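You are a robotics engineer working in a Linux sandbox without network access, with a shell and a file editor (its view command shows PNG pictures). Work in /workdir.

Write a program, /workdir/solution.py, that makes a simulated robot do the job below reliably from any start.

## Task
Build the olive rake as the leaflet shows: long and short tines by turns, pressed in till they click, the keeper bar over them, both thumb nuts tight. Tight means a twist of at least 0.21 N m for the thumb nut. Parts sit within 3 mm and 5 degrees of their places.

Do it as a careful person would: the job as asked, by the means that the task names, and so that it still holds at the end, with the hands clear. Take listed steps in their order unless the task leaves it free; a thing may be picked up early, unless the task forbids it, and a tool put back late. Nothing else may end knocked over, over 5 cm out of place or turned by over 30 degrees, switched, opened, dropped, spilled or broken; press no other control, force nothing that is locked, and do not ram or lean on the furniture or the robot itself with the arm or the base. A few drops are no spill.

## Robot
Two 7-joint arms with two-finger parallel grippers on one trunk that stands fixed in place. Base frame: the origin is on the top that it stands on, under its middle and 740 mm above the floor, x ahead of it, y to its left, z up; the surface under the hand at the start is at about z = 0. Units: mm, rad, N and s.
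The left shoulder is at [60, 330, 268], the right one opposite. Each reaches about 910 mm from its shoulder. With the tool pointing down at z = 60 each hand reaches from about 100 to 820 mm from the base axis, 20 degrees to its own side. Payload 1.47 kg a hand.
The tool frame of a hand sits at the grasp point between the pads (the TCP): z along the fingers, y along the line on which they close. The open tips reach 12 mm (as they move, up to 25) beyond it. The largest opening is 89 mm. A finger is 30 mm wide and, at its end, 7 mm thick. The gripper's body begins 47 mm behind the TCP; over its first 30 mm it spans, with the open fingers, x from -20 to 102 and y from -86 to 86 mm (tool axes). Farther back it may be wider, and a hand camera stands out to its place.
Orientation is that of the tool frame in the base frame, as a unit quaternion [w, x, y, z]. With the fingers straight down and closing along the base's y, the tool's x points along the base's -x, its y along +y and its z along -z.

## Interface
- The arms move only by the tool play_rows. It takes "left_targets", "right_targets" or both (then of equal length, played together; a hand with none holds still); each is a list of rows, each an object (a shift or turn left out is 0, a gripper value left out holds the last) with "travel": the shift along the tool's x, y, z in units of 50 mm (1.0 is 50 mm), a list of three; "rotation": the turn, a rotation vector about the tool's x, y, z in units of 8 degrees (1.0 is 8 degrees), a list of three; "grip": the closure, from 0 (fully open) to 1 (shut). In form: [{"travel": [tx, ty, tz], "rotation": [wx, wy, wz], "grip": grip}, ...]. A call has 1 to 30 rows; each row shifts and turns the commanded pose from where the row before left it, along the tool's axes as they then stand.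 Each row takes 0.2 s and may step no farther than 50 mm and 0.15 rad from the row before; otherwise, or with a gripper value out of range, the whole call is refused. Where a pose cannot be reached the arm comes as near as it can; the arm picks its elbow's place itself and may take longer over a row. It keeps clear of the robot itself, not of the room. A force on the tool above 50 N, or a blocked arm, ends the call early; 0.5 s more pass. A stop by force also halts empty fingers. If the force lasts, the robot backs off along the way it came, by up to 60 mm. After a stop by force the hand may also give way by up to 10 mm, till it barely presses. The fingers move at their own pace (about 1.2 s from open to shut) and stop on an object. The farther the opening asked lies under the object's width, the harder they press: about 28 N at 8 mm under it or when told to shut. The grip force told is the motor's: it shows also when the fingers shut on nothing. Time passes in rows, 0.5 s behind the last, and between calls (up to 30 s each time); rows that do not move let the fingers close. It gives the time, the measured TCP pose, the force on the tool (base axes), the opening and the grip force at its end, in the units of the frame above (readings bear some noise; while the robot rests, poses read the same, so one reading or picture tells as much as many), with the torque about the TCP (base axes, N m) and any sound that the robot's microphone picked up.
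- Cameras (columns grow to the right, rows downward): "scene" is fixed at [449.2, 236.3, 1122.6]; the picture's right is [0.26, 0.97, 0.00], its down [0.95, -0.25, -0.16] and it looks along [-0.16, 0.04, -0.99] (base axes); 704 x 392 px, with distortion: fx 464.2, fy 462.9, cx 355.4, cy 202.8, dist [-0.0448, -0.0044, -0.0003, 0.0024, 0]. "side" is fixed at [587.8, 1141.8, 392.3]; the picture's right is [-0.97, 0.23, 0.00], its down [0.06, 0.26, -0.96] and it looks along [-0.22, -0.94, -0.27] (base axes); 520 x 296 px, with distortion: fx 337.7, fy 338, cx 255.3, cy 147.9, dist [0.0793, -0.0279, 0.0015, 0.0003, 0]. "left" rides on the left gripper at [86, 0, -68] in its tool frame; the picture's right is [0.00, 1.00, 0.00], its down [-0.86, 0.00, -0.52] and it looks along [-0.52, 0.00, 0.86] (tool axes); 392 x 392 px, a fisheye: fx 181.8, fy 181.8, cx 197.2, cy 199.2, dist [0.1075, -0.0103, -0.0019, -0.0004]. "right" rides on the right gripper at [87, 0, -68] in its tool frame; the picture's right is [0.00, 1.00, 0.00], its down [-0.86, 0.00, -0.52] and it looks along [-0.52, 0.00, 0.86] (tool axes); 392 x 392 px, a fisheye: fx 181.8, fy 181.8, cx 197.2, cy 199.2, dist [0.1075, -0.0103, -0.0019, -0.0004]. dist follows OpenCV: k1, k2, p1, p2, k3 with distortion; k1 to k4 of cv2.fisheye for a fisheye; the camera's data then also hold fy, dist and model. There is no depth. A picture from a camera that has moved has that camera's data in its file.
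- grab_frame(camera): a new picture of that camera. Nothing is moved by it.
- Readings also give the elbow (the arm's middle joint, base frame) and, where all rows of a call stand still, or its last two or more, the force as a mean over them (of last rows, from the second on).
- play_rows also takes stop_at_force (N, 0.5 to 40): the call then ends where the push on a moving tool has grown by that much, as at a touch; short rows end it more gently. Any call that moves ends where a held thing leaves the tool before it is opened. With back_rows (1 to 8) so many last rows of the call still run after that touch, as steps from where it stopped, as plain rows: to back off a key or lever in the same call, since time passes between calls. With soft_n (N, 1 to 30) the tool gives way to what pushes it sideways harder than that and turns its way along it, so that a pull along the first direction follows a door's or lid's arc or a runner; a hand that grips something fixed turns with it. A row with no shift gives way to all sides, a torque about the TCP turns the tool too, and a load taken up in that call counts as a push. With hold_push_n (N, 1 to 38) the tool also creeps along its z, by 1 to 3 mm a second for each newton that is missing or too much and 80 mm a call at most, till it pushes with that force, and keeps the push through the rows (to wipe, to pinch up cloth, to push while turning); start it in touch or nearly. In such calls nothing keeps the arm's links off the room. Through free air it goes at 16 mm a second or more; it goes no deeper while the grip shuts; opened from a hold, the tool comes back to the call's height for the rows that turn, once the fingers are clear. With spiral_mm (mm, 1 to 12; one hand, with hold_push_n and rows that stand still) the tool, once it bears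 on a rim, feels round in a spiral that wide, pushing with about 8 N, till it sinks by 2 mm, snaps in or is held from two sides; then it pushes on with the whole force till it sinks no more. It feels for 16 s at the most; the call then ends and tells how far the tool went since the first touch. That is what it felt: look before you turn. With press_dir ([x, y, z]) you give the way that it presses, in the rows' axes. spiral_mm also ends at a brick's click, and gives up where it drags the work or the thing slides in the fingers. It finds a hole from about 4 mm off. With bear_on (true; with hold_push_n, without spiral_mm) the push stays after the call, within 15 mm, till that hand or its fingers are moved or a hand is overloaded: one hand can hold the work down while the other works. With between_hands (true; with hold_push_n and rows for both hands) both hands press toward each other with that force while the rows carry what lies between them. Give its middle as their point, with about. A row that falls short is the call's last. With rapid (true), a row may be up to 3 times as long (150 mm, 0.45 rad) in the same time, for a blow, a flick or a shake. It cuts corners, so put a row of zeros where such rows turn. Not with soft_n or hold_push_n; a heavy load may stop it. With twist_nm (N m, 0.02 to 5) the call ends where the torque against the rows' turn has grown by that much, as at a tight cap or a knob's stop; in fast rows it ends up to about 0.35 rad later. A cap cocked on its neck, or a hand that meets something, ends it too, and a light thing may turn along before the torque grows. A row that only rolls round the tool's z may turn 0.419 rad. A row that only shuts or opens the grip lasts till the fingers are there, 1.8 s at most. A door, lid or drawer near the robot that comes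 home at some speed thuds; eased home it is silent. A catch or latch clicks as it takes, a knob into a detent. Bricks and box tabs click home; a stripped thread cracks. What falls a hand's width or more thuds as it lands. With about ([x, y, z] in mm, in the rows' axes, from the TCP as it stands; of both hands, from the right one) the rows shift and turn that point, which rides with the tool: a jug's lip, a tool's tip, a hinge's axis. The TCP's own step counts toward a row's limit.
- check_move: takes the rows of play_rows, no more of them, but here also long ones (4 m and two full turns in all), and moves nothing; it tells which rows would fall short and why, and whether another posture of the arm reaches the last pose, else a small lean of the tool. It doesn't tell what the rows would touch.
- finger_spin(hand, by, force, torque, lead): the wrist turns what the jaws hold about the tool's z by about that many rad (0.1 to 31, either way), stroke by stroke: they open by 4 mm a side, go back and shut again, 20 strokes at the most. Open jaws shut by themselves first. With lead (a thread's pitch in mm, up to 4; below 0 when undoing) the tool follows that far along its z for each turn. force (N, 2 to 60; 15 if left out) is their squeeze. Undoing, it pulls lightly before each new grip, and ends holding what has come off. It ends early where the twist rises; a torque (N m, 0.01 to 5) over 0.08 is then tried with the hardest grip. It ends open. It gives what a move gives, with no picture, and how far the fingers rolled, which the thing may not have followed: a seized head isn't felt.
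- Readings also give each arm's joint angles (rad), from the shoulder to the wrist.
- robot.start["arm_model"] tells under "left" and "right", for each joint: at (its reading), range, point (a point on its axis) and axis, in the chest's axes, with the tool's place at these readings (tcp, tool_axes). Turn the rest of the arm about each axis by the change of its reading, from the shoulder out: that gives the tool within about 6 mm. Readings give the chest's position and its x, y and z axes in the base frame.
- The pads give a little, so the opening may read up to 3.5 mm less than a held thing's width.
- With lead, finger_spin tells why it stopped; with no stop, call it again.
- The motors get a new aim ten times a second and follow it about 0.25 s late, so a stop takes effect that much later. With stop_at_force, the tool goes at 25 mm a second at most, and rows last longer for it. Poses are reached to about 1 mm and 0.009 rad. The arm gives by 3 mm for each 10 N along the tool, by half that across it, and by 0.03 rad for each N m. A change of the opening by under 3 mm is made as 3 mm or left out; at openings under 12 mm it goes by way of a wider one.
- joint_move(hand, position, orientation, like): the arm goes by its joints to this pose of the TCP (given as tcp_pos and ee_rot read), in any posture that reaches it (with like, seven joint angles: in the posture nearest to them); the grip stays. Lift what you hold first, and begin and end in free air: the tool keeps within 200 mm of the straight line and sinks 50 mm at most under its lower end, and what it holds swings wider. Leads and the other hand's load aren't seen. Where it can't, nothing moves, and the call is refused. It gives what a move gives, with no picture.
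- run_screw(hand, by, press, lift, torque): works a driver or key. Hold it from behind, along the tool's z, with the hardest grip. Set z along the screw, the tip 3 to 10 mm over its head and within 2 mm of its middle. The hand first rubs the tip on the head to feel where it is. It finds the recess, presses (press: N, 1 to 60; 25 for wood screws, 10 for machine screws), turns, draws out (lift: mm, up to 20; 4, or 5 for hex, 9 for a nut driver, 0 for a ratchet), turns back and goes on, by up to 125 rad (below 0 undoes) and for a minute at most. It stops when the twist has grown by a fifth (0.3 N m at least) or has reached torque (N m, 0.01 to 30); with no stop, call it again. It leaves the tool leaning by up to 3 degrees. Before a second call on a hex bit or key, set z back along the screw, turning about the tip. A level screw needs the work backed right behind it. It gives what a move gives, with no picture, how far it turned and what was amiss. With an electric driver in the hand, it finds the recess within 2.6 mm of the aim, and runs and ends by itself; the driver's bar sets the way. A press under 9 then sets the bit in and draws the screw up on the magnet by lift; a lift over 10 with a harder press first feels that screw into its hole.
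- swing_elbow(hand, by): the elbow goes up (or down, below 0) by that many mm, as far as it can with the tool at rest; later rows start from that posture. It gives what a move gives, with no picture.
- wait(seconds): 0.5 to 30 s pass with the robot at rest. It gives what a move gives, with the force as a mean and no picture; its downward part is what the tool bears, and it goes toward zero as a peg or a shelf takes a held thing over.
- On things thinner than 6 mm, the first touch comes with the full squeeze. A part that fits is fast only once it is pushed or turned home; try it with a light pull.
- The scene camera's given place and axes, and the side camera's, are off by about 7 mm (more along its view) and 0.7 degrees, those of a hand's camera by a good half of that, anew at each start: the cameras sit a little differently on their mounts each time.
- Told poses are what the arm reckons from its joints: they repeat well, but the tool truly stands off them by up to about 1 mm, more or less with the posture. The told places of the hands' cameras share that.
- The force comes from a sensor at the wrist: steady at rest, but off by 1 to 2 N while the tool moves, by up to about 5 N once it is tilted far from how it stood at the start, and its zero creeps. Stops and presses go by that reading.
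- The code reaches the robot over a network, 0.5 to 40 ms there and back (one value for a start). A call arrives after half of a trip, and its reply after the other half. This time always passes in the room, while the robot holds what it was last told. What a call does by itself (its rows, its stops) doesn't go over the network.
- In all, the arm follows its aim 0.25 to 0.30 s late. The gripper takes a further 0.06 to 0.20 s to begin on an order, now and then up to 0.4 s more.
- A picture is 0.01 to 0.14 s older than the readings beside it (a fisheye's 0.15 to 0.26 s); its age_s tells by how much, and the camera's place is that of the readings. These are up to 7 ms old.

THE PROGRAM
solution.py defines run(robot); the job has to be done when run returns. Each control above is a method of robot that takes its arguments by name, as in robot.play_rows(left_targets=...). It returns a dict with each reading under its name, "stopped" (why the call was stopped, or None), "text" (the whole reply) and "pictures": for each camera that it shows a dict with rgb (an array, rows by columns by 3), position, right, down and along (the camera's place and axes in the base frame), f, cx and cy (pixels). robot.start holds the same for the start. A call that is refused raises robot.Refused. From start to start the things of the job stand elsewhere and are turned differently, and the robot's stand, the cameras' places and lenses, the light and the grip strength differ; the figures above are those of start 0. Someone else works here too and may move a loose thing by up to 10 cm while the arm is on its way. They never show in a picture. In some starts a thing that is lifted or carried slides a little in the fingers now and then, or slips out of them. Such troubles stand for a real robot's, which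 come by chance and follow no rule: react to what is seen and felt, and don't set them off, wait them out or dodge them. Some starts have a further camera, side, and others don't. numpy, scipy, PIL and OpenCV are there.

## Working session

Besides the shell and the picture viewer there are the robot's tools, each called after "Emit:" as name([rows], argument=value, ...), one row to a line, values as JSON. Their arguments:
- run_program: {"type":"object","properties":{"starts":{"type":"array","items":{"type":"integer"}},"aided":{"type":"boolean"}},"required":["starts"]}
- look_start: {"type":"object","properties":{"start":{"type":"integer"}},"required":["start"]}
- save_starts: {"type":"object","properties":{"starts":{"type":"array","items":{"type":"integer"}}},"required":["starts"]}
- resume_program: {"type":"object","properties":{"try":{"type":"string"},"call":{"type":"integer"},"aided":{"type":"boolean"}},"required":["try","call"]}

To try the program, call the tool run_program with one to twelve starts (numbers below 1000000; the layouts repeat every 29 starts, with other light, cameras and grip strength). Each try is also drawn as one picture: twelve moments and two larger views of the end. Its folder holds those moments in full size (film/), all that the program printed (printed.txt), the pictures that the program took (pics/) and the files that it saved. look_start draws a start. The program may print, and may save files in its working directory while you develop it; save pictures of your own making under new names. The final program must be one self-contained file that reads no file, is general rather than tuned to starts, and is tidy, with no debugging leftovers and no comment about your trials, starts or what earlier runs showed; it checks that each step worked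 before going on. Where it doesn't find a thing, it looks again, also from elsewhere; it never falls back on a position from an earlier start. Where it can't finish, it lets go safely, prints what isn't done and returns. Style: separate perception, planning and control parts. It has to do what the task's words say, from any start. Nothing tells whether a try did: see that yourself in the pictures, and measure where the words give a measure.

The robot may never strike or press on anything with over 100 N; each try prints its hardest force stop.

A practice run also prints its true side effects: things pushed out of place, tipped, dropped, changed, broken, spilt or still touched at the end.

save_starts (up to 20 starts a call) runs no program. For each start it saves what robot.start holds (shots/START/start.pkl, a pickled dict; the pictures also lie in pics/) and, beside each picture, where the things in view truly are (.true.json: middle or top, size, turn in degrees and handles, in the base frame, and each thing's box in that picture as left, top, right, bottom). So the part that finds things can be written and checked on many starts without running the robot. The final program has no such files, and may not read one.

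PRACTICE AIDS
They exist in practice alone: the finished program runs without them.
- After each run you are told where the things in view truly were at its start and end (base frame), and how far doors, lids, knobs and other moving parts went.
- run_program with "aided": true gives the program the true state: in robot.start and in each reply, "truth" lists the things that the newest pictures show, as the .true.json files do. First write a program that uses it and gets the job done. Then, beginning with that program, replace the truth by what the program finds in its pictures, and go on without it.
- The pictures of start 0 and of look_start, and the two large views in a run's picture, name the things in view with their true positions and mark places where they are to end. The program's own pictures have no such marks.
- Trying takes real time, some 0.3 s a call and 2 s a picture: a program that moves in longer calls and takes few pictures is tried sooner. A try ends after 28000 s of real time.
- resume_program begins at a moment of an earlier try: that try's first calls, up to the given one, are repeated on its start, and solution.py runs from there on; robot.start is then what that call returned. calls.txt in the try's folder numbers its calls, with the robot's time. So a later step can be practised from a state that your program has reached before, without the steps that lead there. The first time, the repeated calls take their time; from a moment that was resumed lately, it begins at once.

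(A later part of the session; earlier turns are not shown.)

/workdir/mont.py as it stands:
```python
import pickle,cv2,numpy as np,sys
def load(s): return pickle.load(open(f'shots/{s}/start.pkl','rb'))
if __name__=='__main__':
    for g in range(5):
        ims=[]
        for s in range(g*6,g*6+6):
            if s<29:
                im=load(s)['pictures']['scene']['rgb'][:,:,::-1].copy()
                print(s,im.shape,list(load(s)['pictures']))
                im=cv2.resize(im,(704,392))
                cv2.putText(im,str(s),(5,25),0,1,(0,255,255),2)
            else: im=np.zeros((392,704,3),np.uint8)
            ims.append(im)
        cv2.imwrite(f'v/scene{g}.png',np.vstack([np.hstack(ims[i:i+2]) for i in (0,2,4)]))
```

```bash
cd /workdir && cat src/e_plan.py src/h_arm.py
```

```text
# ======================================================================================
# Planning
# ======================================================================================

TRANSIT_Z = 320.0      # the hand passes over everything on the table at this height
HOVER = 45.0           # the hand waits this far behind a hold, for a last look
CAMERA = vec(87.0, 0.0, -68.0)

# The idle arm's joints. Stowed, its bulky shoulder housing is turned away from the middle.
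STANDBY = vec(0.44, 0.0, 0.0, 1.57, 0.0, 1.57, 0.0)
STOWED = vec(-2.0, 0.15, 2.44, 1.6, 0.1, 1.65, 0.0)


class Kinematics:
    """One arm's joints, for many poses at once."""

    def __init__(self, model, chest):
        self.zero = np.array(model["at"])
        self.limits = np.array(model["range"])
        self.points = chest.to_base(model["point"])
        self.axes = np.array(model["axis"]) @ chest.R.T
        self.axes /= norm(self.axes)[:, None]
        tool_axes = Rotation.from_matrix(np.array(model["tool_axes"]).T).as_matrix()
        self.tool = Pose(chest.to_base(model["tcp"]), chest.R @ tool_axes)
        self.shoulder = self.points[0]
        self.sense = np.sign(self.axes[0, 2])

    def forward(self, joints):
        """TCP places, tool axes, and a point on and the direction of each joint's axis."""
        R, shift = np.tile(np.eye(3), (len(joints), 1, 1)), np.zeros((len(joints), 3))
        points, axes = [], []
        for i, (point, axis) in enumerate(zip(self.points, self.axes)):
            points.append(R @ point + shift)
            axes.append(R @ axis)
            R = R @ turn((joints[:, i, None] - self.zero[i]) * axis)
            shift = points[-1] - R @ point
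        return R @ self.tool.p + shift, R @ self.tool.R, np.stack(points, 1), np.stack(axes, 1)

    def pose_at(self, joints):
        places, tool_axes, _, _ = self.forward(joints[None])
        return Pose(places[0], tool_axes[0])

    def solve(self, poses):
        """Elbow-up joint angles for the poses, and which of them are in reach."""
        p, R = np.array([pose.p for pose in poses]), np.array([pose.R for pose in poses])
        joints = np.tile([0.0, 0.0, 0.0, 1.4, 0.0, 1.4, 0.0], (len(poses), 1))
        joints[:, 0] = self.sense * bearing(p - 250 * R[:, :, 2] - self.shoulder)
        joints[:, 6] = -self.sense * np.array([self.split(pose)[1] for pose in poses])
        free = [0, 1, 3, 4, 5, 6]
        for _ in range(30):
            tcp, tool_axes, points, axes = self.forward(joints)
            error = np.hstack([(p - tcp) / 300, turn_vector(R @ tool_axes.transpose(0, 2, 1))])
            if abs(error).max() < 1e-3:
                break
            J = np.concatenate([np.cross(axes, tcp[:, None] - points) / 300, axes], 2)[:, free]
            step = np.linalg.solve(J @ J.transpose(0, 2, 1) + 1e-4 * np.eye(6),
                                   J @ error[..., None])[..., 0]
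            joints[:, free] += step / np.maximum(1.0, abs(step).max(1, keepdims=True) / 0.4)
        margin = vec(0.1, 0.05, 0.1, 0.01, 0.1, 0.05, 0.1)
        within = (joints > self.limits[:, 0] + margin) & (joints < self.limits[:, 1] - margin)
        return joints, (abs(error).max(1) < 3e-3) & within.all(1) & (joints[:, 3] > 0.45)

    def links(self, joints):
        """Spheres around the arm from the shoulder to the wrist: middles and radii."""
        _, _, points, axes = self.forward(joints)
        shoulder, upper, elbow, wrist, flange = (points[:, i] for i in (1, 2, 3, 5, 6))
        middles = [shoulder + self.sense * out * axes[:, 1] for out in (-10, 65)]
        middles += [shoulder + t * (upper - shoulder) for t in (0.35, 0.7, 1.0)]
        middles += [elbow + side * 45 * axes[:, 3] for side in (-1, 1)]
        middles += [elbow + t * (wrist - elbow) for t in (0.25, 0.5, 0.75)]
        middles += [wrist + side * 45 * axes[:, 5] for side in (-1, 1)]
        middles += [flange, (flange + wrist) / 2]
        return np.stack(middles, 1), vec(*[55] * 5, *[50] * 5, *[45] * 4)

    def split(self, pose):
        """The tool's lean (a rotation vector in its own axes) and its roll from the arm's plane."""
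        relative = turn(-UP * bearing(pose.p - self.shoulder)) @ pose.R
        axis = np.cross(-UP, relative[:, 2])
        lean = axis / (norm(axis) + 1e-12) * np.arctan2(norm(axis), -relative[2, 2])
        return lean @ relative, bearing(turn(-lean) @ relative[:, 0])

    def join(self, point, lean, roll):
        return Pose(point, pointing_down(bearing(point - self.shoulder) + roll) @ turn(lean))

    def sweep(self, start, goal, start_roll=None):
        """Poses a row apart from start to goal, round the shoulder and within the wrist's range."""
        (lean0, roll0), (lean1, roll1) = self.split(start), self.split(goal)
        if start_roll is not None:
            roll0 = start_roll + wrap(roll0 - start_roll)
        offsets = [(pose.p - self.shoulder) * vec(1, 1, 0) for pose in (start, goal)]
        (radius0, radius1), (angle0, angle1) = norm(offsets), bearing(np.array(offsets))
        line = offsets[0] + np.linspace(0, 1, 30)[:, None] * (offsets[1] - offsets[0])
        straight = norm(line).min() > min(radius0, radius1, 280.0) - 1.0

        def pose_at(t):
            point = start.p + t * (goal.p - start.p)
            if not straight:
                outward = heading(angle0 + t * (angle1 - angle0))
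                point = at_height(self.shoulder + (radius0 + t * (radius1 - radius0)) * outward,
                                  point[2])
            return self.join(point, lean0 + t * (lean1 - lean0), roll0 + t * (roll1 - roll0))

        count = 1
        while True:
            poses = [pose_at(t) for t in np.linspace(0, 1, count + 1)]
            stride = max(max(a.gap(b)[0] / 45, a.gap(b)[1] / 0.135) for a, b in zip(poses, poses[1:]))
            if stride <= 1 and count >= abs(roll1 - roll0) / 0.3:
                return poses[1:]
            count = max(count + 1, int(count * stride))


def straight_line(start, goal, step=45.0, angle=0.135):
    distance, rotation = start.gap(goal)
    count = int(max(1, np.ceil(distance / step), np.ceil(rotation / angle)))
    spin = turn_vector(start.R.T @ goal.R)
    return [Pose(start.p + t * (goal.p - start.p), start.R @ turn(t * spin))
            for t in np.arange(1, count + 1) / count]


def eased(start, poses):
    """The same path in rows of half the length."""
    halves = [Pose((a.p + b.p) / 2, a.R @ turn(turn_vector(a.R.T @ b.R) / 2))
              for a, b in zip([start] + poses, poses)]
    return [pose for pair in zip(halves, poses) for pose in pair]


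def tip_reach(width):
    """How far the fingertips reach beyond the TCP at this opening."""
    return np.sqrt(55.0 ** 2 - ((width - 18.0) / 2) ** 2) - 29.9


def box_points(xs, ys, zs, spacing=22.0):
    spans = [np.linspace(low, high, int(abs(high - low) / spacing) + 2) for low, high in (xs, ys, zs)]
    return np.array(list(itertools.product(*spans)))


def hand_parts(width):
    """Points that fill the hand's parts, in tool axes: fingers and their links, body, camera."""
    half, tip = width / 2, tip_reach(width)
    parts = []
    for side in (-1, 1):
        parts.append(np.vstack([box_points((-15, 15), (side * half, side * (half + 7)), (tip, tip)),
                                box_points((-15, 15), (side * half, side * (half + 13)), (-14, 5))]))
        parts.append(np.vstack([box_points((-18, 18), (side * half, side * (half + 24)), (-25, -25)),
                                box_points((-20, 20), (0, side * (half + 42)), (-78, -47))]))
    parts.append(box_points((-36, 36), (-52, 52), (-150, -79), 36.0))
    parts.append(box_points((-58, -36), (-14, 14), (-120, -82), 40.0))
    parts.append(np.vstack([box_points((68, 104), (-22, 22), (-105, -47)),
                            box_points((40, 100), (-20, 20), (-150, -120), 40.0)]))
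    return parts


class Box:
    def __init__(self, frame, xs, ys, zs):
        low, high = np.sort([xs, ys, zs]).T
        self.frame, self.half = Pose(frame.to_base((low + high) / 2), frame.R), (high - low) / 2

    def distance(self, points):
        beyond = abs(self.frame.to_local(points)) - self.half
        return norm(np.maximum(beyond, 0.0)) + np.minimum(beyond.max(-1), 0.0)

    def outline(self):
        """Clouds of points that cover it piece by piece."""
        return [self.frame.to_base(box_points(*np.outer(self.half + 4.0, [-1, 1]), 60.0))]


class Rod:
    def __init__(self, start, end, radius):
        self.start, self.span, self.radius = np.array(start, float), np.subtract(end, start), radius

    def distance(self, points):
        offsets = points - self.start
        along = np.clip(offsets @ self.span / (self.span @ self.span + 1e-9), 0.0, 1.0)
        return norm(offsets - along[..., None] * self.span) - self.radius

    def outline(self):
        ball = box_points((-1, 1), (-1, 1), (-1, 1), 1.0)
        ball = (self.radius + 4.0) * ball / np.maximum(norm(ball), 0.1)[:, None]
        ends = self.start + np.outer(np.linspace(0, 1, int(norm(self.span) / 60) + 2), self.span)
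        return [np.vstack([a + ball, b + ball]) for a, b in zip(ends, ends[1:])]


def robot_body(shoulders):
    """The robot's fixed parts: its camera mast and the arms' pedestals."""
    base = Pose.level([0, 0, 0], 0.0)
    body = {"mast foot": Rod([0, 0, -20], [0, 0, 10], 52.0),
            "mast neck": Rod([0, 0, 40], [0, 0, 70], 40.0),
            "mast plate": Box(base, (-115, 68), (-30, 30), (88, 112)),
            "mast": Rod([0, 0, 110], [-200, 0, 830], 22.0)}
    for hand, shoulder in shoulders.items():
        body[hand + " flange"] = Box(Pose.level(at_height(shoulder, 0), 0.0), (-58, 58), (-58, 58), (0, 10))
        body[hand + " pedestal"] = Rod(at_height(shoulder, 0), shoulder, 50.0)
    return body


def surroundings(head, leaflet_front):
    """The head in its jig, and the room behind it that belongs to the leaflet and the wall."""
    things = {"head": Box(head, (-170, 170), (-16, 16), (80, BAR_SEAT)),
              "head's neck": Box(head, (-116, 116), (-16, 16), (0, 80)),
              "jig plate": Box(head, (-150, 150), (-45, 45), (0, 12)),
              "jig ring": Box(head, (-26, 26), (-28, 28), (0, 30)),
              "wall": Box(head, (-1500, 1500), (450, 900), (0, 1500))}
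    for u in STUDS:
        things["jig post", u] = Box(head, np.sign(u) * vec(115, 141), (-28, 28), (0, 110))
        things["stud", u] = Rod(head.to_base([u, 0, BAR_SEAT]), head.to_base([u, 0, STUD_TOP - 4]), 4.0)
    for u, front in leaflet_front:
        leaning = Pose(head.to_base([u, front, 0]), head.R @ turn([-0.35, 0, 0]))
        things["leaflet", u] = Box(leaning, (-45, 45), (0, 400), (0, 290))
    return things


@dataclass
class Mover:
    """An arm with what it carries (points in tool axes) among the things it has to avoid."""
    kinematics: Kinematics
    hand: str
    shape: np.ndarray
    obstacles: dict

    def clearance(self, poses):
        """The least gap to any obstacle at each pose; -inf where it is out of reach."""
        joints, reached = self.kinematics.solve(poses)
        points = np.array([pose.to_base(self.shape) for pose in poses])
        links, radii = self.kinematics.links(joints)
        # The links' spheres are generous, and the robot has the last word on its own body.
        radii = radii - 15.0
        gap = (links[..., 2] - radii).min(1)
        gap = np.minimum(gap, norm(points[:, :, None] - links[:, None, :5]).min((1, 2)) - 55.0)
        for name, thing in self.obstacles.items():
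            gap = np.minimum(gap, thing.distance(points).min(1))
            if name not in (self.hand + " flange", self.hand + " pedestal"):
                gap = np.minimum(gap, (thing.distance(links[:, 2:]) - radii[2:]).min(1))
        above_table = points[..., 2].min(1) > 0.0
        return np.where(reached & above_table, gap, -np.inf)

    def is_clear(self, poses, margin):
        return self.clearance(poses[:1] + eased(poses[0], poses[1:])).min() >= margin

    def ways_up(self, pose, height, margin):
        """Poses at transit height, the plainest first, that have a clear way to `pose`."""
        lean, roll = self.kinematics.split(pose)
        outward = heading(bearing(pose.p - self.kinematics.shoulder))
        sideways = np.cross(UP, outward)
        for z in dict.fromkeys([max(height, pose.p[2]), height, height + 80]):
            for out, side in [(0, 0), (70, 0), (-70, 0), (0, 80), (0, -80), (150, 0), (-150, 0),
                              (90, 120), (90, -120), (-90, 120), (-90, -120), (-240, 0)]:
                point = at_height(pose.p + out * outward + side * sideways, z)
                for kept in ((1.0, 0.0) if norm(lean) > 0.05 else (1.0,)):
                    via = self.kinematics.join(point, kept * lean, roll)
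                    if self.is_clear(self.kinematics.sweep(pose, via), margin):
                        yield via

    def routes(self, start, start_roll, goal, height):
        """Clear paths from start to goal, as lists of poses, the plainest first."""
        sweep = self.kinematics.sweep
        margin = min(15.0, self.clearance([goal])[0] - 2.0)
        start_gap = self.clearance([start])[0]
        if not np.isfinite(margin):
            return
        if np.isfinite(start_gap):
            margin = min(margin, start_gap - 2.0)
        direct = sweep(start, goal, start_roll)
        skip = 0 if np.isfinite(start_gap) else 2
        if self.is_clear(direct[skip:] + [goal], margin):
            yield direct
        exits = list(itertools.islice(self.ways_up(start, height, margin), 3)) or [start.raised(40)]
        for entry in itertools.islice(self.ways_up(goal, height, margin), 4):
            for exit_ in exits:
                across = sweep(exit_, entry, start_roll)
                if self.is_clear(across[skip:] + [entry], margin):
                    yield sweep(start, exit_) + across + sweep(entry, goal)


def resting(point, R, local, width, height):
    """The hand with its point `local` over `point` and its lowest fingertip at `height`."""
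    pose = Pose.placing(local, point, R)
    return pose.raised(height - pose.to_base(np.vstack(hand_parts(width)[:4]))[:, 2].min())


def nut_holds(place, shoulder):
    """Ways to take a nut off the table by its rim, as (cost, pose)."""
    holds = []
    for tilt, roll in itertools.product((0, -14, 14, -27, 30, 45), range(-150, 151, 15)):
        R = pointing_down(bearing(place - shoulder) + np.radians(roll), np.radians(tilt))
        pad = vec(-np.clip(0.4 * tilt, -8, 8), 0.0, 20.0)
        cost = (20 + 0.3 * abs(tilt) if tilt else 0) + 0.02 * abs(roll)
        holds.append((cost, resting(place, R, pad, 2 * NUT_RADIUS, 3.0 if tilt else 5.5)))
    return holds


def bar_holds(bar, along, tilts):
    """Ways to take the bar by its sides, that far from its middle, as (cost, pose)."""
    holds = []
    for end, offset, tilt in itertools.product((0.0, np.pi), along, tilts):
        R = pointing_down(bar.yaw + end, np.radians(tilt))
        pad = vec(0.0, 0.0, tip_reach(BAR_WIDTH))
        cost = 0.5 * abs(tilt - tilts[0]) + 0.1 * abs(offset - along[0])
        holds.append((cost, resting(bar.p + offset * heading(bar.yaw + end), R, pad, BAR_WIDTH, 1.5)))
    return holds


def backed_off(pose, by):
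    return pose.shifted(-by * pose.R[:, 2])


# ======================================================================================
# Control
# ======================================================================================

class Trouble(Exception):
    """A step did not work."""


class Lost(Trouble):
    """The hand no longer holds its part."""


def grip_row(width):
    return {"grip": float(np.clip(1 - width / 88.9, 0.0, 1.0))}


class Arm:
    """One arm's moves and readings. `aim` follows the pose that the robot was last told."""

    def __init__(self, robot, hand, readings):
        self.robot, self.hand, self.readings = robot, hand, readings
        chest = Pose(np.array(readings["chest position"]), np.array(readings["chest axes"]).T)
        self.kinematics = Kinematics(readings["arm_model"][hand], chest)
        self.aim = self.pose
        self.mount = np.zeros(6)
        self.load = None        # points of the held part, in tool axes
        self.heard = ""

    def reading(self, name):
        return np.array(self.readings[f"{self.hand}_{name}"], float)

    @property
    def pose(self):
        return Pose(self.reading("tcp_pos"), Rotation.from_quat(np.roll(self.reading("ee_rot"), -1)).as_matrix())

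    @property
    def width(self):
        return float(self.reading("width"))

    @property
    def roll(self):
        return -self.kinematics.sense * self.reading("joint angles")[6]

    @property
    def stowed(self):
        return abs(self.reading("joint angles")[2]) > 1.5

    def assume(self, joints):
        goal = self.kinematics.pose_at(joints)
        orientation = np.roll(Rotation.from_matrix(goal.R).as_quat(), 1)
        self.readings.update(self.robot.joint_move(hand=self.hand, position=goal.p.tolist(),
                                                   orientation=orientation.tolist(), like=joints.tolist()))
        self.aim = self.pose

    def rows(self, poses):
        return [{"travel": (a.to_local(b.p) / 50.0).tolist(),
                 "rotation": (turn_vector(a.R.T @ b.R) / np.radians(8.0)).tolist()}
                for a, b in zip([self.aim] + poses, poses)]

    def play(self, rows, **options):
        """Plays the rows and tells whether they ran to their end."""
        reply = self.robot.play_rows(**{self.hand + "_targets": rows}, **options)
        self.readings.update(reply)
        self.heard += "".join(line for line in reply["text"].splitlines() if "heard" in line)
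        if reply["stopped"]:
            self.aim = self.pose
        if self.load is not None and (self.width < 2.5 or "left the" in (reply["stopped"] or "")):
            self.load = None
            raise Lost("it slipped out of the fingers")
        return not reply["stopped"]

    def follow(self, poses, **options):
        for first in range(0, len(poses), 30):
            part = poses[first:first + 30]
            rows = self.rows(part)
            self.aim = part[-1]
            if not self.play(rows, **options):
                return False
        return True

    def go(self, poses):
        """Follows the poses through free air and makes sure of getting there."""
        if not self.follow(poses):
            raise Trouble(f"the {self.hand} arm was stopped: {self.readings['stopped']}")
        distance, angle = self.pose.gap(poses[-1])
        if distance > 2.0 or angle > 0.015:
            self.aim = self.pose
            self.follow(straight_line(self.aim, poses[-1]))
            distance, angle = self.pose.gap(poses[-1])
        if distance > 6.0 or angle > 0.05:
            self.aim = self.pose
            raise Trouble(f"the {self.hand} arm fell short of its aim")

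    def move(self, pose, step=45.0):
        self.go(straight_line(self.aim, pose, step))

    def shift(self, by, step=45.0, **options):
        return self.follow(straight_line(self.aim, self.aim.shifted(by), step), **options)

    def centre(self, local, point, within=0.5):
        """Shifts the hand till its point `local` is measured at `point`."""
        for _ in range(2):
            error = point - self.pose.to_base(local)
            if norm(error) > within:
                self.shift(error)

    def feel_down(self, depth, force, step=4.0):
        """Lowers the hand by `depth` at most and tells whether it touched."""
        return not self.shift(-UP * depth, step, stop_at_force=force)

    def roll_rows(self, angle, count, sink=0.0):
        """Rows that turn the hand clockwise about its own z and let it sink along it."""
        self.aim = Pose(self.aim.to_base([0.0, 0.0, sink]), self.aim.R @ turn(UP * angle))
        return [{"travel": [0.0, 0.0, sink / count / 50.0],
                 "rotation": [0.0, 0.0, angle / count / np.radians(8.0)]}] * count

    def allows(self, poses):
        """Whether the robot finds the whole path in reach and clear of itself."""
        stride = int(np.ceil(len(poses) / 30))
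        rows = self.rows(poses[::-stride][::-1])
        try:
            return "every row is in reach" in self.robot.check_move(**{self.hand + "_targets": rows})["text"]
        except self.robot.Refused:
            return False

    def open(self, width):
        self.load = None
        if abs(self.width - width) > 2.0:
            self.play([grip_row(width)])

    def shut(self):
        self.play([grip_row(0.0)])
        return self.width

    def look(self):
        self.play([{"travel": [0.0, 0.0, 0.0]}])
        return self.view(self.robot.grab_frame(camera=self.hand)["pictures"][self.hand])

    def view(self, picture):
        view = View(picture, self.mount)
        for part in hand_parts(self.width)[:4]:
            view.hide(self.pose.to_base(part * vec(1.1, 1.1, 1.0)))
        view.usable[int(view.centre[1] + 0.72 * view.focal[1]):] = 0
        return view

    def body(self):
        """The arm as it stands, as obstacles."""
        links, radii = self.kinematics.links(self.reading("joint angles")[None])
        parts = {(self.hand, i): Rod(p, p, r) for i, (p, r) in enumerate(zip(links[0], radii))}
        half = self.width / 2 + 42
        parts[self.hand, "gripper"] = Box(self.pose, (-40, 40), (-half, half), (-150, 25))
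        parts[self.hand, "camera"] = Box(self.pose, (0, 105), (-22, 22), (-150, -47))
        return parts
```

```bash
cd /workdir && cat src/j_job.py src/z_dev.py
```

```text
class Job:
    """The steps of the job, with what is known of the things on the table."""

    def __init__(self, robot):
        self.robot = robot
        self.readings = dict(robot.start)
        self.arms = [Arm(robot, hand, self.readings) for hand in HANDS]
        self.things = robot_body({arm.hand: arm.kinematics.shoulder for arm in self.arms})
        self.head = self.worker = self.helper = None
        self.racks = {}
        self.busy = None

    # ---- getting about ---------------------------------------------------------------

    def other(self, arm):
        return self.arms[1 - self.arms.index(arm)]

    def mover(self, arm, width=None, load=None, ignore=()):
        load = arm.load if load is None else load
        parts = hand_parts(arm.width if width is None else width) + ([] if load is None else [load])
        obstacles = {name: thing for name, thing in self.things.items() if name not in ignore}
        return Mover(arm.kinematics, arm.hand, np.vstack(parts), {**obstacles, **self.other(arm).body()})

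    def travel(self, arm, goal, then=None, height=TRANSIT_Z):
        """Takes the hand to the goal, if it can get there and straight on to `then`."""
        onward = [] if then is None else straight_line(goal, then)
        routes = self.mover(arm).routes(arm.aim, arm.roll, goal, height)
        for route in itertools.islice(routes, 4):
            if arm.allows(route + onward):
                arm.go(route if arm.load is None else eased(arm.aim, route))
                return True
        return False

    def reach(self, arm, goals, height=TRANSIT_Z):
        """Takes the hand to the first of the goals that it can get to."""
        gaps = self.mover(arm).clearance(goals)
        return any(self.travel(arm, goal, height=height)
                   for goal in itertools.islice(itertools.compress(goals, gaps > 10.0), 8))

    def park(self, arm):
        """Puts the arm out of the other's way, and out of the scene camera's."""
        kinematics = arm.kinematics
        if arm is self.helper:
            if arm.stowed:
                return
            goals = [kinematics.pose_at(STANDBY)]
        else:
            goals = [kinematics.join(at_height(kinematics.shoulder + 320 * heading(angle), z), np.zeros(3), roll)
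                     for angle in np.radians((45, 65)) * np.sign(kinematics.shoulder[1])
                     for z in (400.0, 340.0) for roll in (0.0, 1.2, -1.2)]
        if arm.pose.gap(goals[0])[0] > 20.0 and not self.reach(arm, goals, 400.0):
            raise Trouble(f"the {arm.hand} arm can't get out of the way")
        if arm is self.helper:
            arm.assume(STOWED)

    def use(self, arm):
        if self.busy is not arm:
            self.park(self.other(arm))
            self.busy = arm
        if arm.stowed:
            arm.assume(STANDBY)

    def look_at(self, arm, target, distance, slant=0.25, yaws=None):
        """A picture of the target from about that far above it, or None if there is no way."""
        self.use(arm)
        outward = bearing(target - arm.kinematics.shoulder)
        yaws = outward + np.radians(np.arange(-140, 141, 20)) if yaws is None else yaws
        goals = []
        for tilt, yaw in itertools.product((0.0, -0.35, 0.35), yaws):
            R = pointing_down(yaw, tilt)
            goals.append((abs(tilt), Pose.placing(CAMERA + distance * vec(-np.sin(slant), 0, np.cos(slant)), target, R)))
        goals.sort(key=lambda item: 600 * item[0] + arm.pose.gap(item[1])[0] + 100 * arm.pose.gap(item[1])[1])
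        return self.tidy(arm.look(), arm) if self.reach(arm, [goal for _, goal in goals]) else None

    def look_from_afar(self):
        cameras = [name for name in self.robot.start["pictures"] if name == "scene"]
        return [self.tidy(View(self.robot.grab_frame(camera=name)["pictures"][name])) for name in cameras]

    def tidy(self, view, owner=None):
        """The view without the mast, the head and the gripper of an arm that isn't looking."""
        for name in ("mast foot", "mast neck", "mast plate", "mast", "head", "set bar"):
            for points in self.things[name].outline() if name in self.things else []:
                view.hide(points)
        for arm in self.arms:
            if arm is not owner:
                for part in hand_parts(arm.width):
                    view.hide(arm.pose.to_base(part))
        return view

    # ---- finding the head and the racks ------------------------------------------------

    def locate_head(self):
        pictures = self.robot.start["pictures"]
        views = [arm.view(pictures[arm.hand]) for arm in self.arms] + [View(pictures["scene"])]
        for roll in (1.5, 0.0, -1.5, None):
            self.head = find_head(views)
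            if self.head is not None or roll is None:
                break
            views = []
            for arm in self.arms:
                self.reach(arm, [arm.kinematics.join(at_height(arm.pose.p, 420.0), np.zeros(3), roll * np.sign(arm.kinematics.shoulder[1]))])
                views.append(arm.look())
            views += self.look_from_afar()
        if self.head is None:
            raise Trouble("the rake head is not to be seen")
        self.worker, self.helper = sorted(self.arms, key=lambda arm: self.head.to_local(arm.kinematics.shoulder)[1])
        self.things.update(surroundings(self.head, [(u, 60.0) for u in np.arange(-405, 406, 90)]))
        self.things["racks"] = Box(self.head, (-450, 450), (-40, 20), (0, 170))

    def calibrate(self, arm):
        """Looks at the sockets from several sides, to learn the head's place and the camera's."""
        self.use(arm)
        arm.open(22.0)
        sightings = []
        for turned, u, z in [(90, 0, 390), (180, -150, 285), (90, -110, 285), (90, 110, 285), (0, 150, 285),
                             (0, 0, 370), (45, 60, 300), (135, -60, 300), (90, 60, 320), (90, -60, 320)]:
            pose = Pose.placing(CAMERA, self.head.to_base([u, 0, z]), pointing_down(self.head.yaw + np.radians(turned)))
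            if not self.reach(arm, [pose]):
                continue
            view = arm.look()
            if not sightings:
                self.head = find_head([view]) or self.head
            found = find_sockets(view, self.head, 4.0 if sightings else 16.0)
            if len(found) < (5 if sightings else 10):
                continue
            sightings.append((view.picture, found))
            self.head, arm.mount, misfit = fit_head_and_mount(sightings, self.head)
            if len(sightings) >= 6 and misfit < 0.8:
                print(f"head at {self.head.p[:2].round(1)}, {np.degrees(self.head.yaw):.2f} deg; misfit {misfit:.2f} px")
                return arm.view(sightings[0][0])
        raise Trouble("the head's sockets can't be measured")

    def survey(self):
        self.locate_head()
        arm = self.worker
        self.calibrate(arm)
        self.things.update(surroundings(self.head, find_leaflet_front(arm.look(), self.head)))
        for side in (-1, 1):
            for distance, off in [(260, 0.0), (300, 0.5), (300, -0.5), (380, 0.0)]:
                view = self.look_at(arm, self.head.to_base([side * 315, -10, 60]), distance, 0.35,
                                    self.head.yaw + np.pi / 2 + off + vec(0.0, 0.3, -0.3, 0.6, -0.6))
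                rack = view and find_rack(view, self.head, side)
                if rack and rack[0] not in self.racks:
                    self.racks[rack[0]] = rack[1]
                    break
            else:
                raise Trouble("a rack of tines is not to be seen")
        del self.things["racks"]
        for kind, feet in self.racks.items():
            (u0, n, _), (u1, _, _) = self.head.to_local([feet[0], feet[-1]])
            print(kind.name, self.head.to_local(feet)[:, :2].round(1).T.tolist())
            self.things["rack", kind] = Box(self.head, (min(u0, u1) - 30, max(u0, u1) + 30), (n - 22, n + 22), (0, RACK_Z))
            for slot, foot in enumerate(feet):
                self.things["tine", kind, slot] = Rod(foot, foot + UP * (kind.length - 4), 4.5)

    # ---- tines -------------------------------------------------------------------------

    def take_tine(self, kind, slot):
        """Draws a tine out of its rack and gives its foot in tool axes."""
        arm, foot = self.worker, self.racks[kind][slot]
        toward_head = self.head.yaw + (np.pi if self.head.to_local(foot)[0] > 0 else 0.0)
        hold = Pose(foot + UP * kind.grip, pointing_down(toward_head))
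        hover = Pose(foot + UP * (kind.length + 38.0), hold.R)
        arm.open(22.0)
        if not self.travel(arm, hover, hold):
            raise Trouble(f"a {kind.name} tine is out of reach")
        arm.move(hold, 25.0)
        arm.centre(vec(0, 0, kind.grip), foot, 0.8)
        held = vec(arm.pose.to_local(foot)[0], 0.0, arm.pose.to_local(foot)[2])
        if not 3.0 < arm.shut() < 10.0:
            raise Trouble(f"no {kind.name} tine came between the fingers")
        del self.things["tine", kind, slot]
        arm.load = held - np.outer(np.linspace(0, kind.length, 8), UP)
        arm.shift(UP * (SHANK + 12.0), 8.0)
        return held

    def carry_tine(self, kind, foot, socket):
        """Brings the tine's foot over the socket, along the robot's side of the head."""
        arm = self.worker
        start = self.head.to_local(arm.aim.to_base(foot))
        side, high = np.sign(start[0]), max(SOCKET_Z + 22.0, 290.0 - kind.grip)
        pose, path = arm.aim, []
        for place in [(start[0] - 8 * side, start[1], 70.0), (side * 205, -45, high), (socket, -45, high),
                      (socket, 0, high), (socket, 0, SOCKET_Z + 10.0)]:
            goal = Pose.placing(foot, self.head.to_base(place), arm.aim.R if not path else pose.R)
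            path += straight_line(pose, goal, 35.0)
            pose = goal
        arm.go(path)
        arm.look()

    def press_tine(self, kind, foot, socket):
        arm = self.worker
        mouth = self.head.to_base([socket, 0, SOCKET_Z])
        arm.centre(foot, mouth + UP * 8.0)
        arm.heard = ""
        arm.feel_down(8.0 + SHANK + 5.0, 4.0)
        depth = SOCKET_Z - arm.pose.to_base(foot)[2]
        if depth < 10.0:
            raise Trouble(f"the tine missed its socket {depth:.1f}")
        touch, forces = arm.aim, []
        for push in [5.0] + [2.0] * 9:
            if "snap" in arm.heard:
                break
            arm.shift(-UP * push, 2.5)
            forces.append(float(arm.reading("wrist_force")[2]))
        print(kind.name, socket, f"depth {depth:.1f}", forces, arm.heard)
        arm.follow(straight_line(arm.aim, touch.raised(-2.0), 5.0))
        arm.open(22.0)
        arm.move(Pose(at_height(touch.p, 295.0), touch.R), 30.0)
        seat = mouth - UP * SHANK
        self.things["set tine", socket] = Rod(seat, seat + UP * (kind.length - 4), 4.5)

    def set_tines(self, kind):
        side = np.sign(self.head.to_local(self.racks[kind][0])[0])
        for slot, socket in enumerate(sorted(kind.sockets, key=lambda u: -side * u)):
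            foot = self.take_tine(kind, slot)
            self.carry_tine(kind, foot, socket)
            self.press_tine(kind, foot, socket)



# ---- development wrapper (not part of the program)
_run = run
def run(robot):
    import pickle, traceback, time
    log = []
    class W:
        start = robot.start
        Refused = robot.Refused
        def __getattr__(s, k):
            def call(**kw):
                r = getattr(robot, k)(**kw)
                e = {a: b for a, b in r.items() if a not in ('pictures', 'text')}
                e['call'] = k; e['kw'] = {a: (len(b) if a.endswith('targets') else b) for a, b in kw.items()}
                if k == 'check_move' or r.get('stopped') or 'heard' in r.get('text', ''): e['text'] = r['text']
                if k == 'grab_frame': e['pictures'] = r['pictures']
                import sys
                f = sys._getframe(1); names = []
                while f is not None and len(names) < 8: names.append(f.f_code.co_name); f = f.f_back
                e['stack'] = names
                log.append(e)
                if r.get('stopped') and 'changed' not in r['stopped'] and 'twist' not in r['stopped']: print('  STOP', len(log), r['stopped'][:200])
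                return r
            return call
    jobs = []
    init = Job.__init__
    def keep(self, rb): jobs.append(self); init(self, rb)
    Job.__init__ = keep
    t = time.time()
    try: _run(W())
    except Exception: print(traceback.format_exc()[-900:])
    Job.__init__ = init
    j = jobs[0]
    pickle.dump(dict(log=log, start=robot.start, head=None if j.head is None else (j.head.p, j.head.yaw), mount={a.hand: a.mount for a in j.arms}), open('log.pkl', 'wb'))
    print('real %.0f s' % (time.time() - t))
```

```bash
cd /workdir && cat src/k_loose.py; cat lg.py t2.py
```

```text
    # ---- loose things on the table -----------------------------------------------------

    def table_views(self):
        """Pictures of the table from ever new places, each with the frame and extent it covers."""
        self.park(self.worker)
        for view in self.look_from_afar():
            yield view, self.head, 600, 380
        for u, n in [(-170, -170), (170, -170), (380, -130), (-380, -130), (0, -100), (250, 80), (-250, 80),
                     (330, -280), (-330, -280), (0, 100)]:
            target = self.head.to_base([u, n, 0])
            view = self.look_at(self.worker, target, 400)
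            if view is not None:
                yield view, Pose(target, self.head.R), 300, 300

    def on_free_table(self, point, margin):
        u, n, _ = self.head.to_local(point)
        fixed = [thing for name, thing in self.things.items() if name[0] != "loose"]
        return abs(u) < 640 and n > -385 and min(t.distance(at_height(point, 8.0)) for t in fixed) > margin

    def look_closely(self, place, distances):
        for distance in distances:
            view = self.look_at(self.worker, place, distance)
            if view is not None:
                yield view

    def approach(self, options, width, ignore):
        """Takes a hand to just above the best of the holds, given as (cost, arm, pose)."""
        ranked = []
        for arm in self.arms:
            own = [option for option in options if option[1] is arm]
            if own:
                mover = self.mover(arm, width, ignore=ignore)
                if arm is not self.busy:
                    mover.obstacles = {k: v for k, v in mover.obstacles.items() if k[0] != self.busy.hand}
                gaps = np.minimum(*(mover.clearance([backed_off(pose, by) for _, _, pose in own]) for by in (0, HOVER)))
                ranked += [(cost - 1.5 * min(gap, 22.0), arm, pose) for (cost, _, pose), gap in zip(own, gaps) if gap > 3.0]
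        ranked.sort(key=lambda option: option[0])
        for arm in dict.fromkeys(arm for _, arm, _ in ranked):
            self.use(arm)
            arm.open(width)
            for hold in [pose for _, owner, pose in ranked if owner is arm][:25]:
                if self.travel(arm, backed_off(hold, HOVER), hold):
                    return arm, hold
        raise Trouble("no hand can get at it")

    def pick(self, arm, hold, part, outline, widths):
        """Takes the thing whose frame is `part`, lifts it, and gives that frame in tool axes."""
        above = backed_off(hold, 18.0)
        arm.move(above, 25.0)
        arm.centre(np.zeros(3), above.p)
        arm.shift(hold.p - above.p, 4.0, stop_at_force=5.0)
        if arm.pose.gap(hold)[0] > 3.0 or not widths[0] < arm.shut() < widths[1]:
            arm.open(widths[1] + 10.0)
            arm.move(backed_off(hold, HOVER), 25.0)
            raise Trouble("it did not come between the fingers")
        held = part.within(arm.pose)
        held.p[1] = 0.0
        arm.load = held.to_base(outline)
        arm.shift(UP * 8.0, 4.0)
        arm.shift(backed_off(hold, HOVER).p - hold.p, 12.0)
        return held

    def set_aside(self, arm, held, frames):
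        """Puts the held thing down at one of these frames on the table, and gives that frame."""
        rests = [frame.carrier(held) for frame in frames]
        gaps = self.mover(arm).clearance([rest.raised(HOVER) for rest in rests])
        for frame, rest in itertools.islice(itertools.compress(zip(frames, rests), gaps > 25.0), 12):
            if self.travel(arm, rest.raised(HOVER), rest.raised(2.0)):
                arm.move(rest.raised(10.0), 20.0)
                arm.feel_down(14.0, 3.0, 3.0)
                arm.open(arm.width + 14.0)
                arm.shift(UP * HOVER, 25.0)
                return frame
        raise Trouble("there is no room to put it down")

    def free_places(self, near):
        """Places on the bare table where the working hand has room, the nearest first."""
        places = [self.head.to_base([u, n, 0]) for u in range(-300, 301, 40) for n in (-115, -150, -190, -240)]
        places = [p for p in places if 290 < norm(p - at_height(self.worker.kinematics.shoulder, 0)) < 520
                  and min(thing.distance(p + UP * 10) for thing in self.things.values()) > 60]
        return sorted(places, key=lambda p: norm(p - near))

    # ---- keeper bar --------------------------------------------------------------------

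    def find_loose_bar(self):
        for view, around, half_x, half_y in self.table_views():
            bar, score = find_bar(view, around, half_x, half_y)
            if score < 0.3 or not self.on_free_table(bar.p, 5.0):
                continue
            for close in self.look_closely(bar.p, (330, 400)):
                bar, fit = fit_bar(close, find_bar(close, bar, 40, 40)[0], [15, 8, 0, 0, 0, 0.05])
                print("bar", bar.p.round(1), np.degrees(bar.yaw).round(1), round(score, 2), round(fit, 2))
                if fit > 0.45:
                    self.note_nuts(close, bar, 300, 200)
                    return bar
        raise Trouble("the keeper bar is not to be seen")

    def note_nuts(self, view, around, half_x, half_y):
        """Keeps what looks like a nut in this view as something to stay clear of."""
        for name in [name for name in self.things if name[:2] == ("loose", "nut")]:
            del self.things[name]
        places = [p for score, p in find_nuts(view, around, half_x, half_y) if score > 0.35 and self.on_free_table(p, 8.0)]
        for number, place in enumerate(places[:2]):
            self.things["loose", "nut", number] = Rod(place, place + UP * 2.0, NUT_RADIUS + 2.0)

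    def bar_seats(self, held, height):
        """The hand's poses that have the bar over the head at this height, for either way round."""
        return [Pose.level(at_height(self.head.p, height), self.head.yaw + end).carrier(held) for end in (0.0, np.pi)]

    def take_bar(self):
        """Takes the bar by one end, after moving it into the open if need be."""
        outline = box_points((-170, 170), (-16, 16), (0, BAR_HEIGHT), 34.0)
        for _ in range(4):
            bar = self.find_loose_bar()
            self.things["loose", "bar"] = Box(bar, (-170, 170), (-16, 16), (0, BAR_HEIGHT))
            options = [(cost, self.worker, pose) for cost, pose in bar_holds(bar, [150.0], (-15, -22, -28))]
            ends = [pose for _, _, pose in options]
            options += [(40 + cost + 15 * (arm is self.helper), arm, pose) for arm in self.arms
                        for cost, pose in bar_holds(bar, [0.0, 50.0, -50.0, 100.0, -100.0, 145.0, -145.0], (0, -14, 14, -27, 30))]
            arm, hold = self.approach(options, 50.0, [("loose", "bar")])
            seen, fit = fit_bar(arm.look(), bar, [12, 8, 0, 0, 0, 0.04])
            print("  hover", seen.p.round(1), np.degrees(seen.yaw).round(1), round(fit, 2))
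            if fit < 0.45:
                continue
            at_end = any(hold is pose for pose in ends)
            hold = seen.carrying(hold.within(bar))
            if hold.R[:, 0] @ seen.R[:, 0] < 0:
                seen = Pose.level(seen.p, seen.yaw + np.pi)
            held = self.pick(arm, hold, seen, outline, (27.0, 36.0))
            del self.things["loose", "bar"]
            if at_end:
                return held
            self.set_aside(arm, held, [Pose.level(p, self.head.yaw + end) for p in self.free_places(bar.p)
                                       for end in (0.0, np.pi)])
        raise Trouble("the keeper bar can't be taken")

    def set_bar(self):
        arm, held = self.worker, self.take_bar()
        clear = SOCKET_Z - SHANK + LONG.length + 22.0
        print("held", held.p.round(1), np.degrees(turn_vector(held.R @ turn([np.pi, 0, 0]))).round(2))
        for number, (above, seat) in enumerate(zip(self.bar_seats(held, clear), self.bar_seats(held, BAR_SEAT))):
            if self.travel(arm, above, seat, 335.0):
                break
        else:
            raise Trouble("there is no way for the keeper bar to the head")
        seen, fit = fit_bar(arm.look(), arm.pose.carrying(held), [4, 2, 3, 0.01, 0.04, 0.02])
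        s = seen.within(arm.pose)
        print("seen", s.p.round(1), np.degrees(turn_vector(s.R @ turn([np.pi, 0, 0]))).round(2), round(fit, 2))
        arm.move(self.bar_seats(held, clear - 14.0)[number], 10.0)
        arm.centre(held.p, at_height(self.head.p, clear - 14.0))
        for _ in range(4):
            arm.feel_down(arm.pose.to_base(held.p)[2] - BAR_SEAT + 5.0, 4.0, 5.0)
            print("bar at", arm.pose.to_base(held.p).round(1), arm.reading("wrist_force"), arm.reading("moment"))
            arm.look()
            if arm.pose.to_base(held.p)[2] < BAR_SEAT + 3.0:
                break
        else:
            raise Trouble("the bar does not go down")
        arm.open(46.0)
        arm.shift(self.head.R[:, 0] * np.sign(self.head.to_local(arm.aim.p)[0]) * 10.0 + UP * 30.0, 15.0)
        arm.shift(UP * 130.0)
        self.things["set bar"] = Box(self.head, (-170, 170), (-16, 16), (BAR_SEAT, BAR_SEAT + BAR_HEIGHT))

    # ---- thumb nuts --------------------------------------------------------------------

    def find_loose_nut(self, hint=None):
        def candidates():
            if hint is not None:
                yield hint
            for view, around, half_x, half_y in self.table_views():
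                found = [(score, p) for score, p in find_nuts(view, around, half_x, half_y) if self.on_free_table(p, 5.0)]
                print("  nuts?", [(round(s, 2), p[:2].round().tolist()) for s, p in found[:3]])
                yield from [p for score, p in found[:2] if score > 0.25]

        for place in candidates():
            for view in itertools.islice(self.look_closely(place, (220, 290, 380)), 1):
                nut = fit_nut(view, Pose.level(at_height(place, NUT_HEIGHT), 0.0), 30.0)
                if nut is not None:
                    self.note_nuts(view, Pose.level(place, 0.0), 150, 150)
                    return at_height(nut, 0.0)
        raise Trouble("a thumb nut is not to be seen")

    def take_nut(self):
        """Takes a nut from straight above, after moving it into the open if need be."""
        outline = np.array([NUT_RADIUS * heading(a) + UP * z for a in np.arange(8) * np.pi / 4 for z in (0, NUT_HEIGHT)])
        hint = None
        for _ in range(5):
            place, hint = self.find_loose_nut(hint), None
            itself = [name for name, thing in self.things.items() if name[0] == "loose" and thing.distance(place) < 0]
            options = [(cost + 35 * (arm is self.helper), arm, pose) for arm in self.arms
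                       for cost, pose in nut_holds(place, arm.kinematics.shoulder)]
            arm, hold = self.approach(options, 44.0, itself)
            nut = fit_nut(arm.look(), Pose.level(at_height(place, NUT_HEIGHT), 0.0), 12.0)
            print("nut", place.round(1), nut, arm.hand, np.degrees(np.r_[arm.kinematics.split(hold)]).round())
            if nut is None:
                continue
            nut = at_height(nut, 0.0)
            held = self.pick(arm, hold.shifted(nut - place), Pose.level(nut, hold.yaw), outline, (25.0, 34.0))
            for name in itself:
                del self.things[name]
            if arm is self.worker and hold.R[2, 2] < -0.999:
                return held
            hint = self.set_aside(arm, held, [Pose.level(p, bearing(p - arm.kinematics.shoulder) + roll)
                                              for p in self.free_places(place) for roll in (0.0, 1.5, -1.5)]).p
        raise Trouble("a thumb nut can't be taken")

    def start_nut(self, u, held):
        """Sets the held nut on the stud's plain end."""
        arm = self.worker
        top = Pose.level(self.head.to_base([u, 0, STUD_TOP]), self.head.yaw + (0.0 if u > 0 else np.pi))
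        if not self.travel(arm, Pose(top.carrier(held).p + UP * 30.0, pointing_down(top.yaw)), height=335.0):
            raise Trouble("there is no way for the thumb nut to its stud")
        face = fit_nut(arm.look(), arm.pose.carrying(held).raised(NUT_HEIGHT), 10.0)
        if face is None:
            raise Trouble("the thumb nut is not to be seen in the fingers")
        bottom = arm.pose.to_local(face - UP * NUT_HEIGHT)
        print("  in hand", held.p.round(1), bottom.round(1))
        arm.shift(top.p + UP * 5.0 - arm.pose.to_base(bottom), 15.0)
        arm.centre(bottom, top.p + UP * 5.0)
        arm.feel_down(5.0 + NUT_LEAD_IN + 5.0, 3.0, 2.0)
        depth = STUD_TOP - arm.pose.to_base(bottom)[2]
        print("  depth", round(depth, 1), arm.reading("wrist_force"))
        if depth < 6.0:
            raise Trouble("the thumb nut missed its stud")
        return top

    def tighten_nut(self, top):
        """Turns the nut down in quarter turns, between the tines, till it is tight."""
        arm, stroke, floor = self.worker, np.pi / 2, 174.0
        idle = arm.reading("moment")[2]

        def twist():
            return arm.reading("moment")[2] - idle

        def regrip(height):
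            arm.load = None
            arm.play([grip_row(39.0)] + arm.roll_rows(-wrap(top.yaw + stroke / 2 - arm.aim.yaw), 4))
            goal = Pose(at_height(top.p, height), pointing_down(top.yaw + stroke / 2))
            rows = arm.rows([goal]) if arm.aim.gap(goal)[0] > 0.01 else []
            arm.aim = goal
            arm.play(rows + [grip_row(0.0)])
            if not 25.0 < arm.width < 34.0:
                raise Trouble("the thumb nut is gone from its stud")

        height = STUD_TOP - NUT_LEAD_IN + 30.5
        arm.play(arm.roll_rows(stroke / 2, 4, 1.0))
        best = 0.0
        for count in range(40):
            height = max(floor, height - NUT_LEAD / 4)
            regrip(height)
            if best == 0.0 and arm.play(arm.roll_rows(stroke, 9), twist_nm=0.12) and twist() < 0.1:
                continue
            best = max(best, twist(), 0.01)
            seen = [round(twist(), 2)]
            while best < 0.33 and wrap(arm.aim.yaw - top.yaw) > -stroke / 2:
                arm.play(arm.roll_rows(0.09, 1))
                best = max(best, twist())
                seen.append(round(twist(), 2))
            print("  stroke", count, np.array(seen).tolist())
            if best >= 0.33:
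                break
        arm.open(42.0)
        arm.move(Pose(arm.aim.p, pointing_down(top.yaw)))
        arm.move(Pose(at_height(arm.aim.p, TRANSIT_Z), arm.aim.R))
        if best < 0.33:
            raise Trouble("the thumb nut does not get tight")

    def set_nut(self, u):
        self.tighten_nut(self.start_nut(u, self.take_nut()))


def run(robot):
    job = Job(robot)
    job.survey()
    job.set_tines(LONG)
    job.set_tines(SHORT)
    job.set_bar()
    for u in STUDS:
        job.set_nut(u)
    job.park(job.worker)
import pickle,glob,numpy as np,core as C,cv2
np.set_printoptions(precision=2,suppress=True,linewidth=170)
def L(name):
    d=pickle.load(open(sorted(glob.glob(f'/workdir/runs/*{name}/log.pkl'))[-1],'rb'));return d
def job_at(d,i):
    "a Job with the readings as they stood after call i"
    class R: start=dict(d['start']);Refused=Exception
    j=C.Job(R)
    for e in d['log'][:i]: j.readings.update({k:v for k,v in e.items() if k.startswith(('left','right'))})
    for a in j.arms: a.aim=a.pose;a.mount=d['mount'][a.hand]
    j.head=C.Pose.level(*d['head']);j.worker,j.helper=sorted(j.arms,key=lambda a:j.head.to_local(a.kinematics.shoulder)[1])
    j.things.update(C.surroundings(j.head,[]));return j
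import pickle,numpy as np,core as C,sys,time
from mont import load
from m3 import frame
np.set_printoptions(precision=2,suppress=True,linewidth=170)
def job(s):
    class R: start=load(s);Refused=Exception
    j=C.Job(R);H,u,n=frame(s)
    j.head=C.Pose.level(C.at_height(H,0),C.bearing(np.array(u)))
    if j.head.R[:,1]@j.head.p<0: j.head=C.Pose.level(j.head.p,j.head.yaw+np.pi)
    j.worker,j.helper=sorted(j.arms,key=lambda a:j.head.to_local(a.kinematics.shoulder)[1])
    j.things.update(C.surroundings(j.head,[(u,60.0) for u in np.arange(-405,406,90)]))
    j.things["racks"] = C.Box(j.head, (-450, 450), (-40, 20), (0, 170))
    return j
if __name__=='__main__':
  for s in (0,1,2,4):
    j=job(s);arm=j.helper;sh=arm.kinematics.shoulder
    print(s,arm.hand,sh,arm.pose.p,arm.kinematics.limits.round(2).tolist())
    for ang in (-165,-155,-140,-120,-100,-80):
        a=np.radians(ang)*np.sign(sh[1])
        g=arm.kinematics.join(C.at_height(sh+320*C.heading(a),400),np.zeros(3),0.0)
        m=j.mover(arm);path=arm.kinematics.sweep(arm.pose,g,arm.roll)
        print(ang,g.p,m.clearance([g]),m.clearance(path).round())
```

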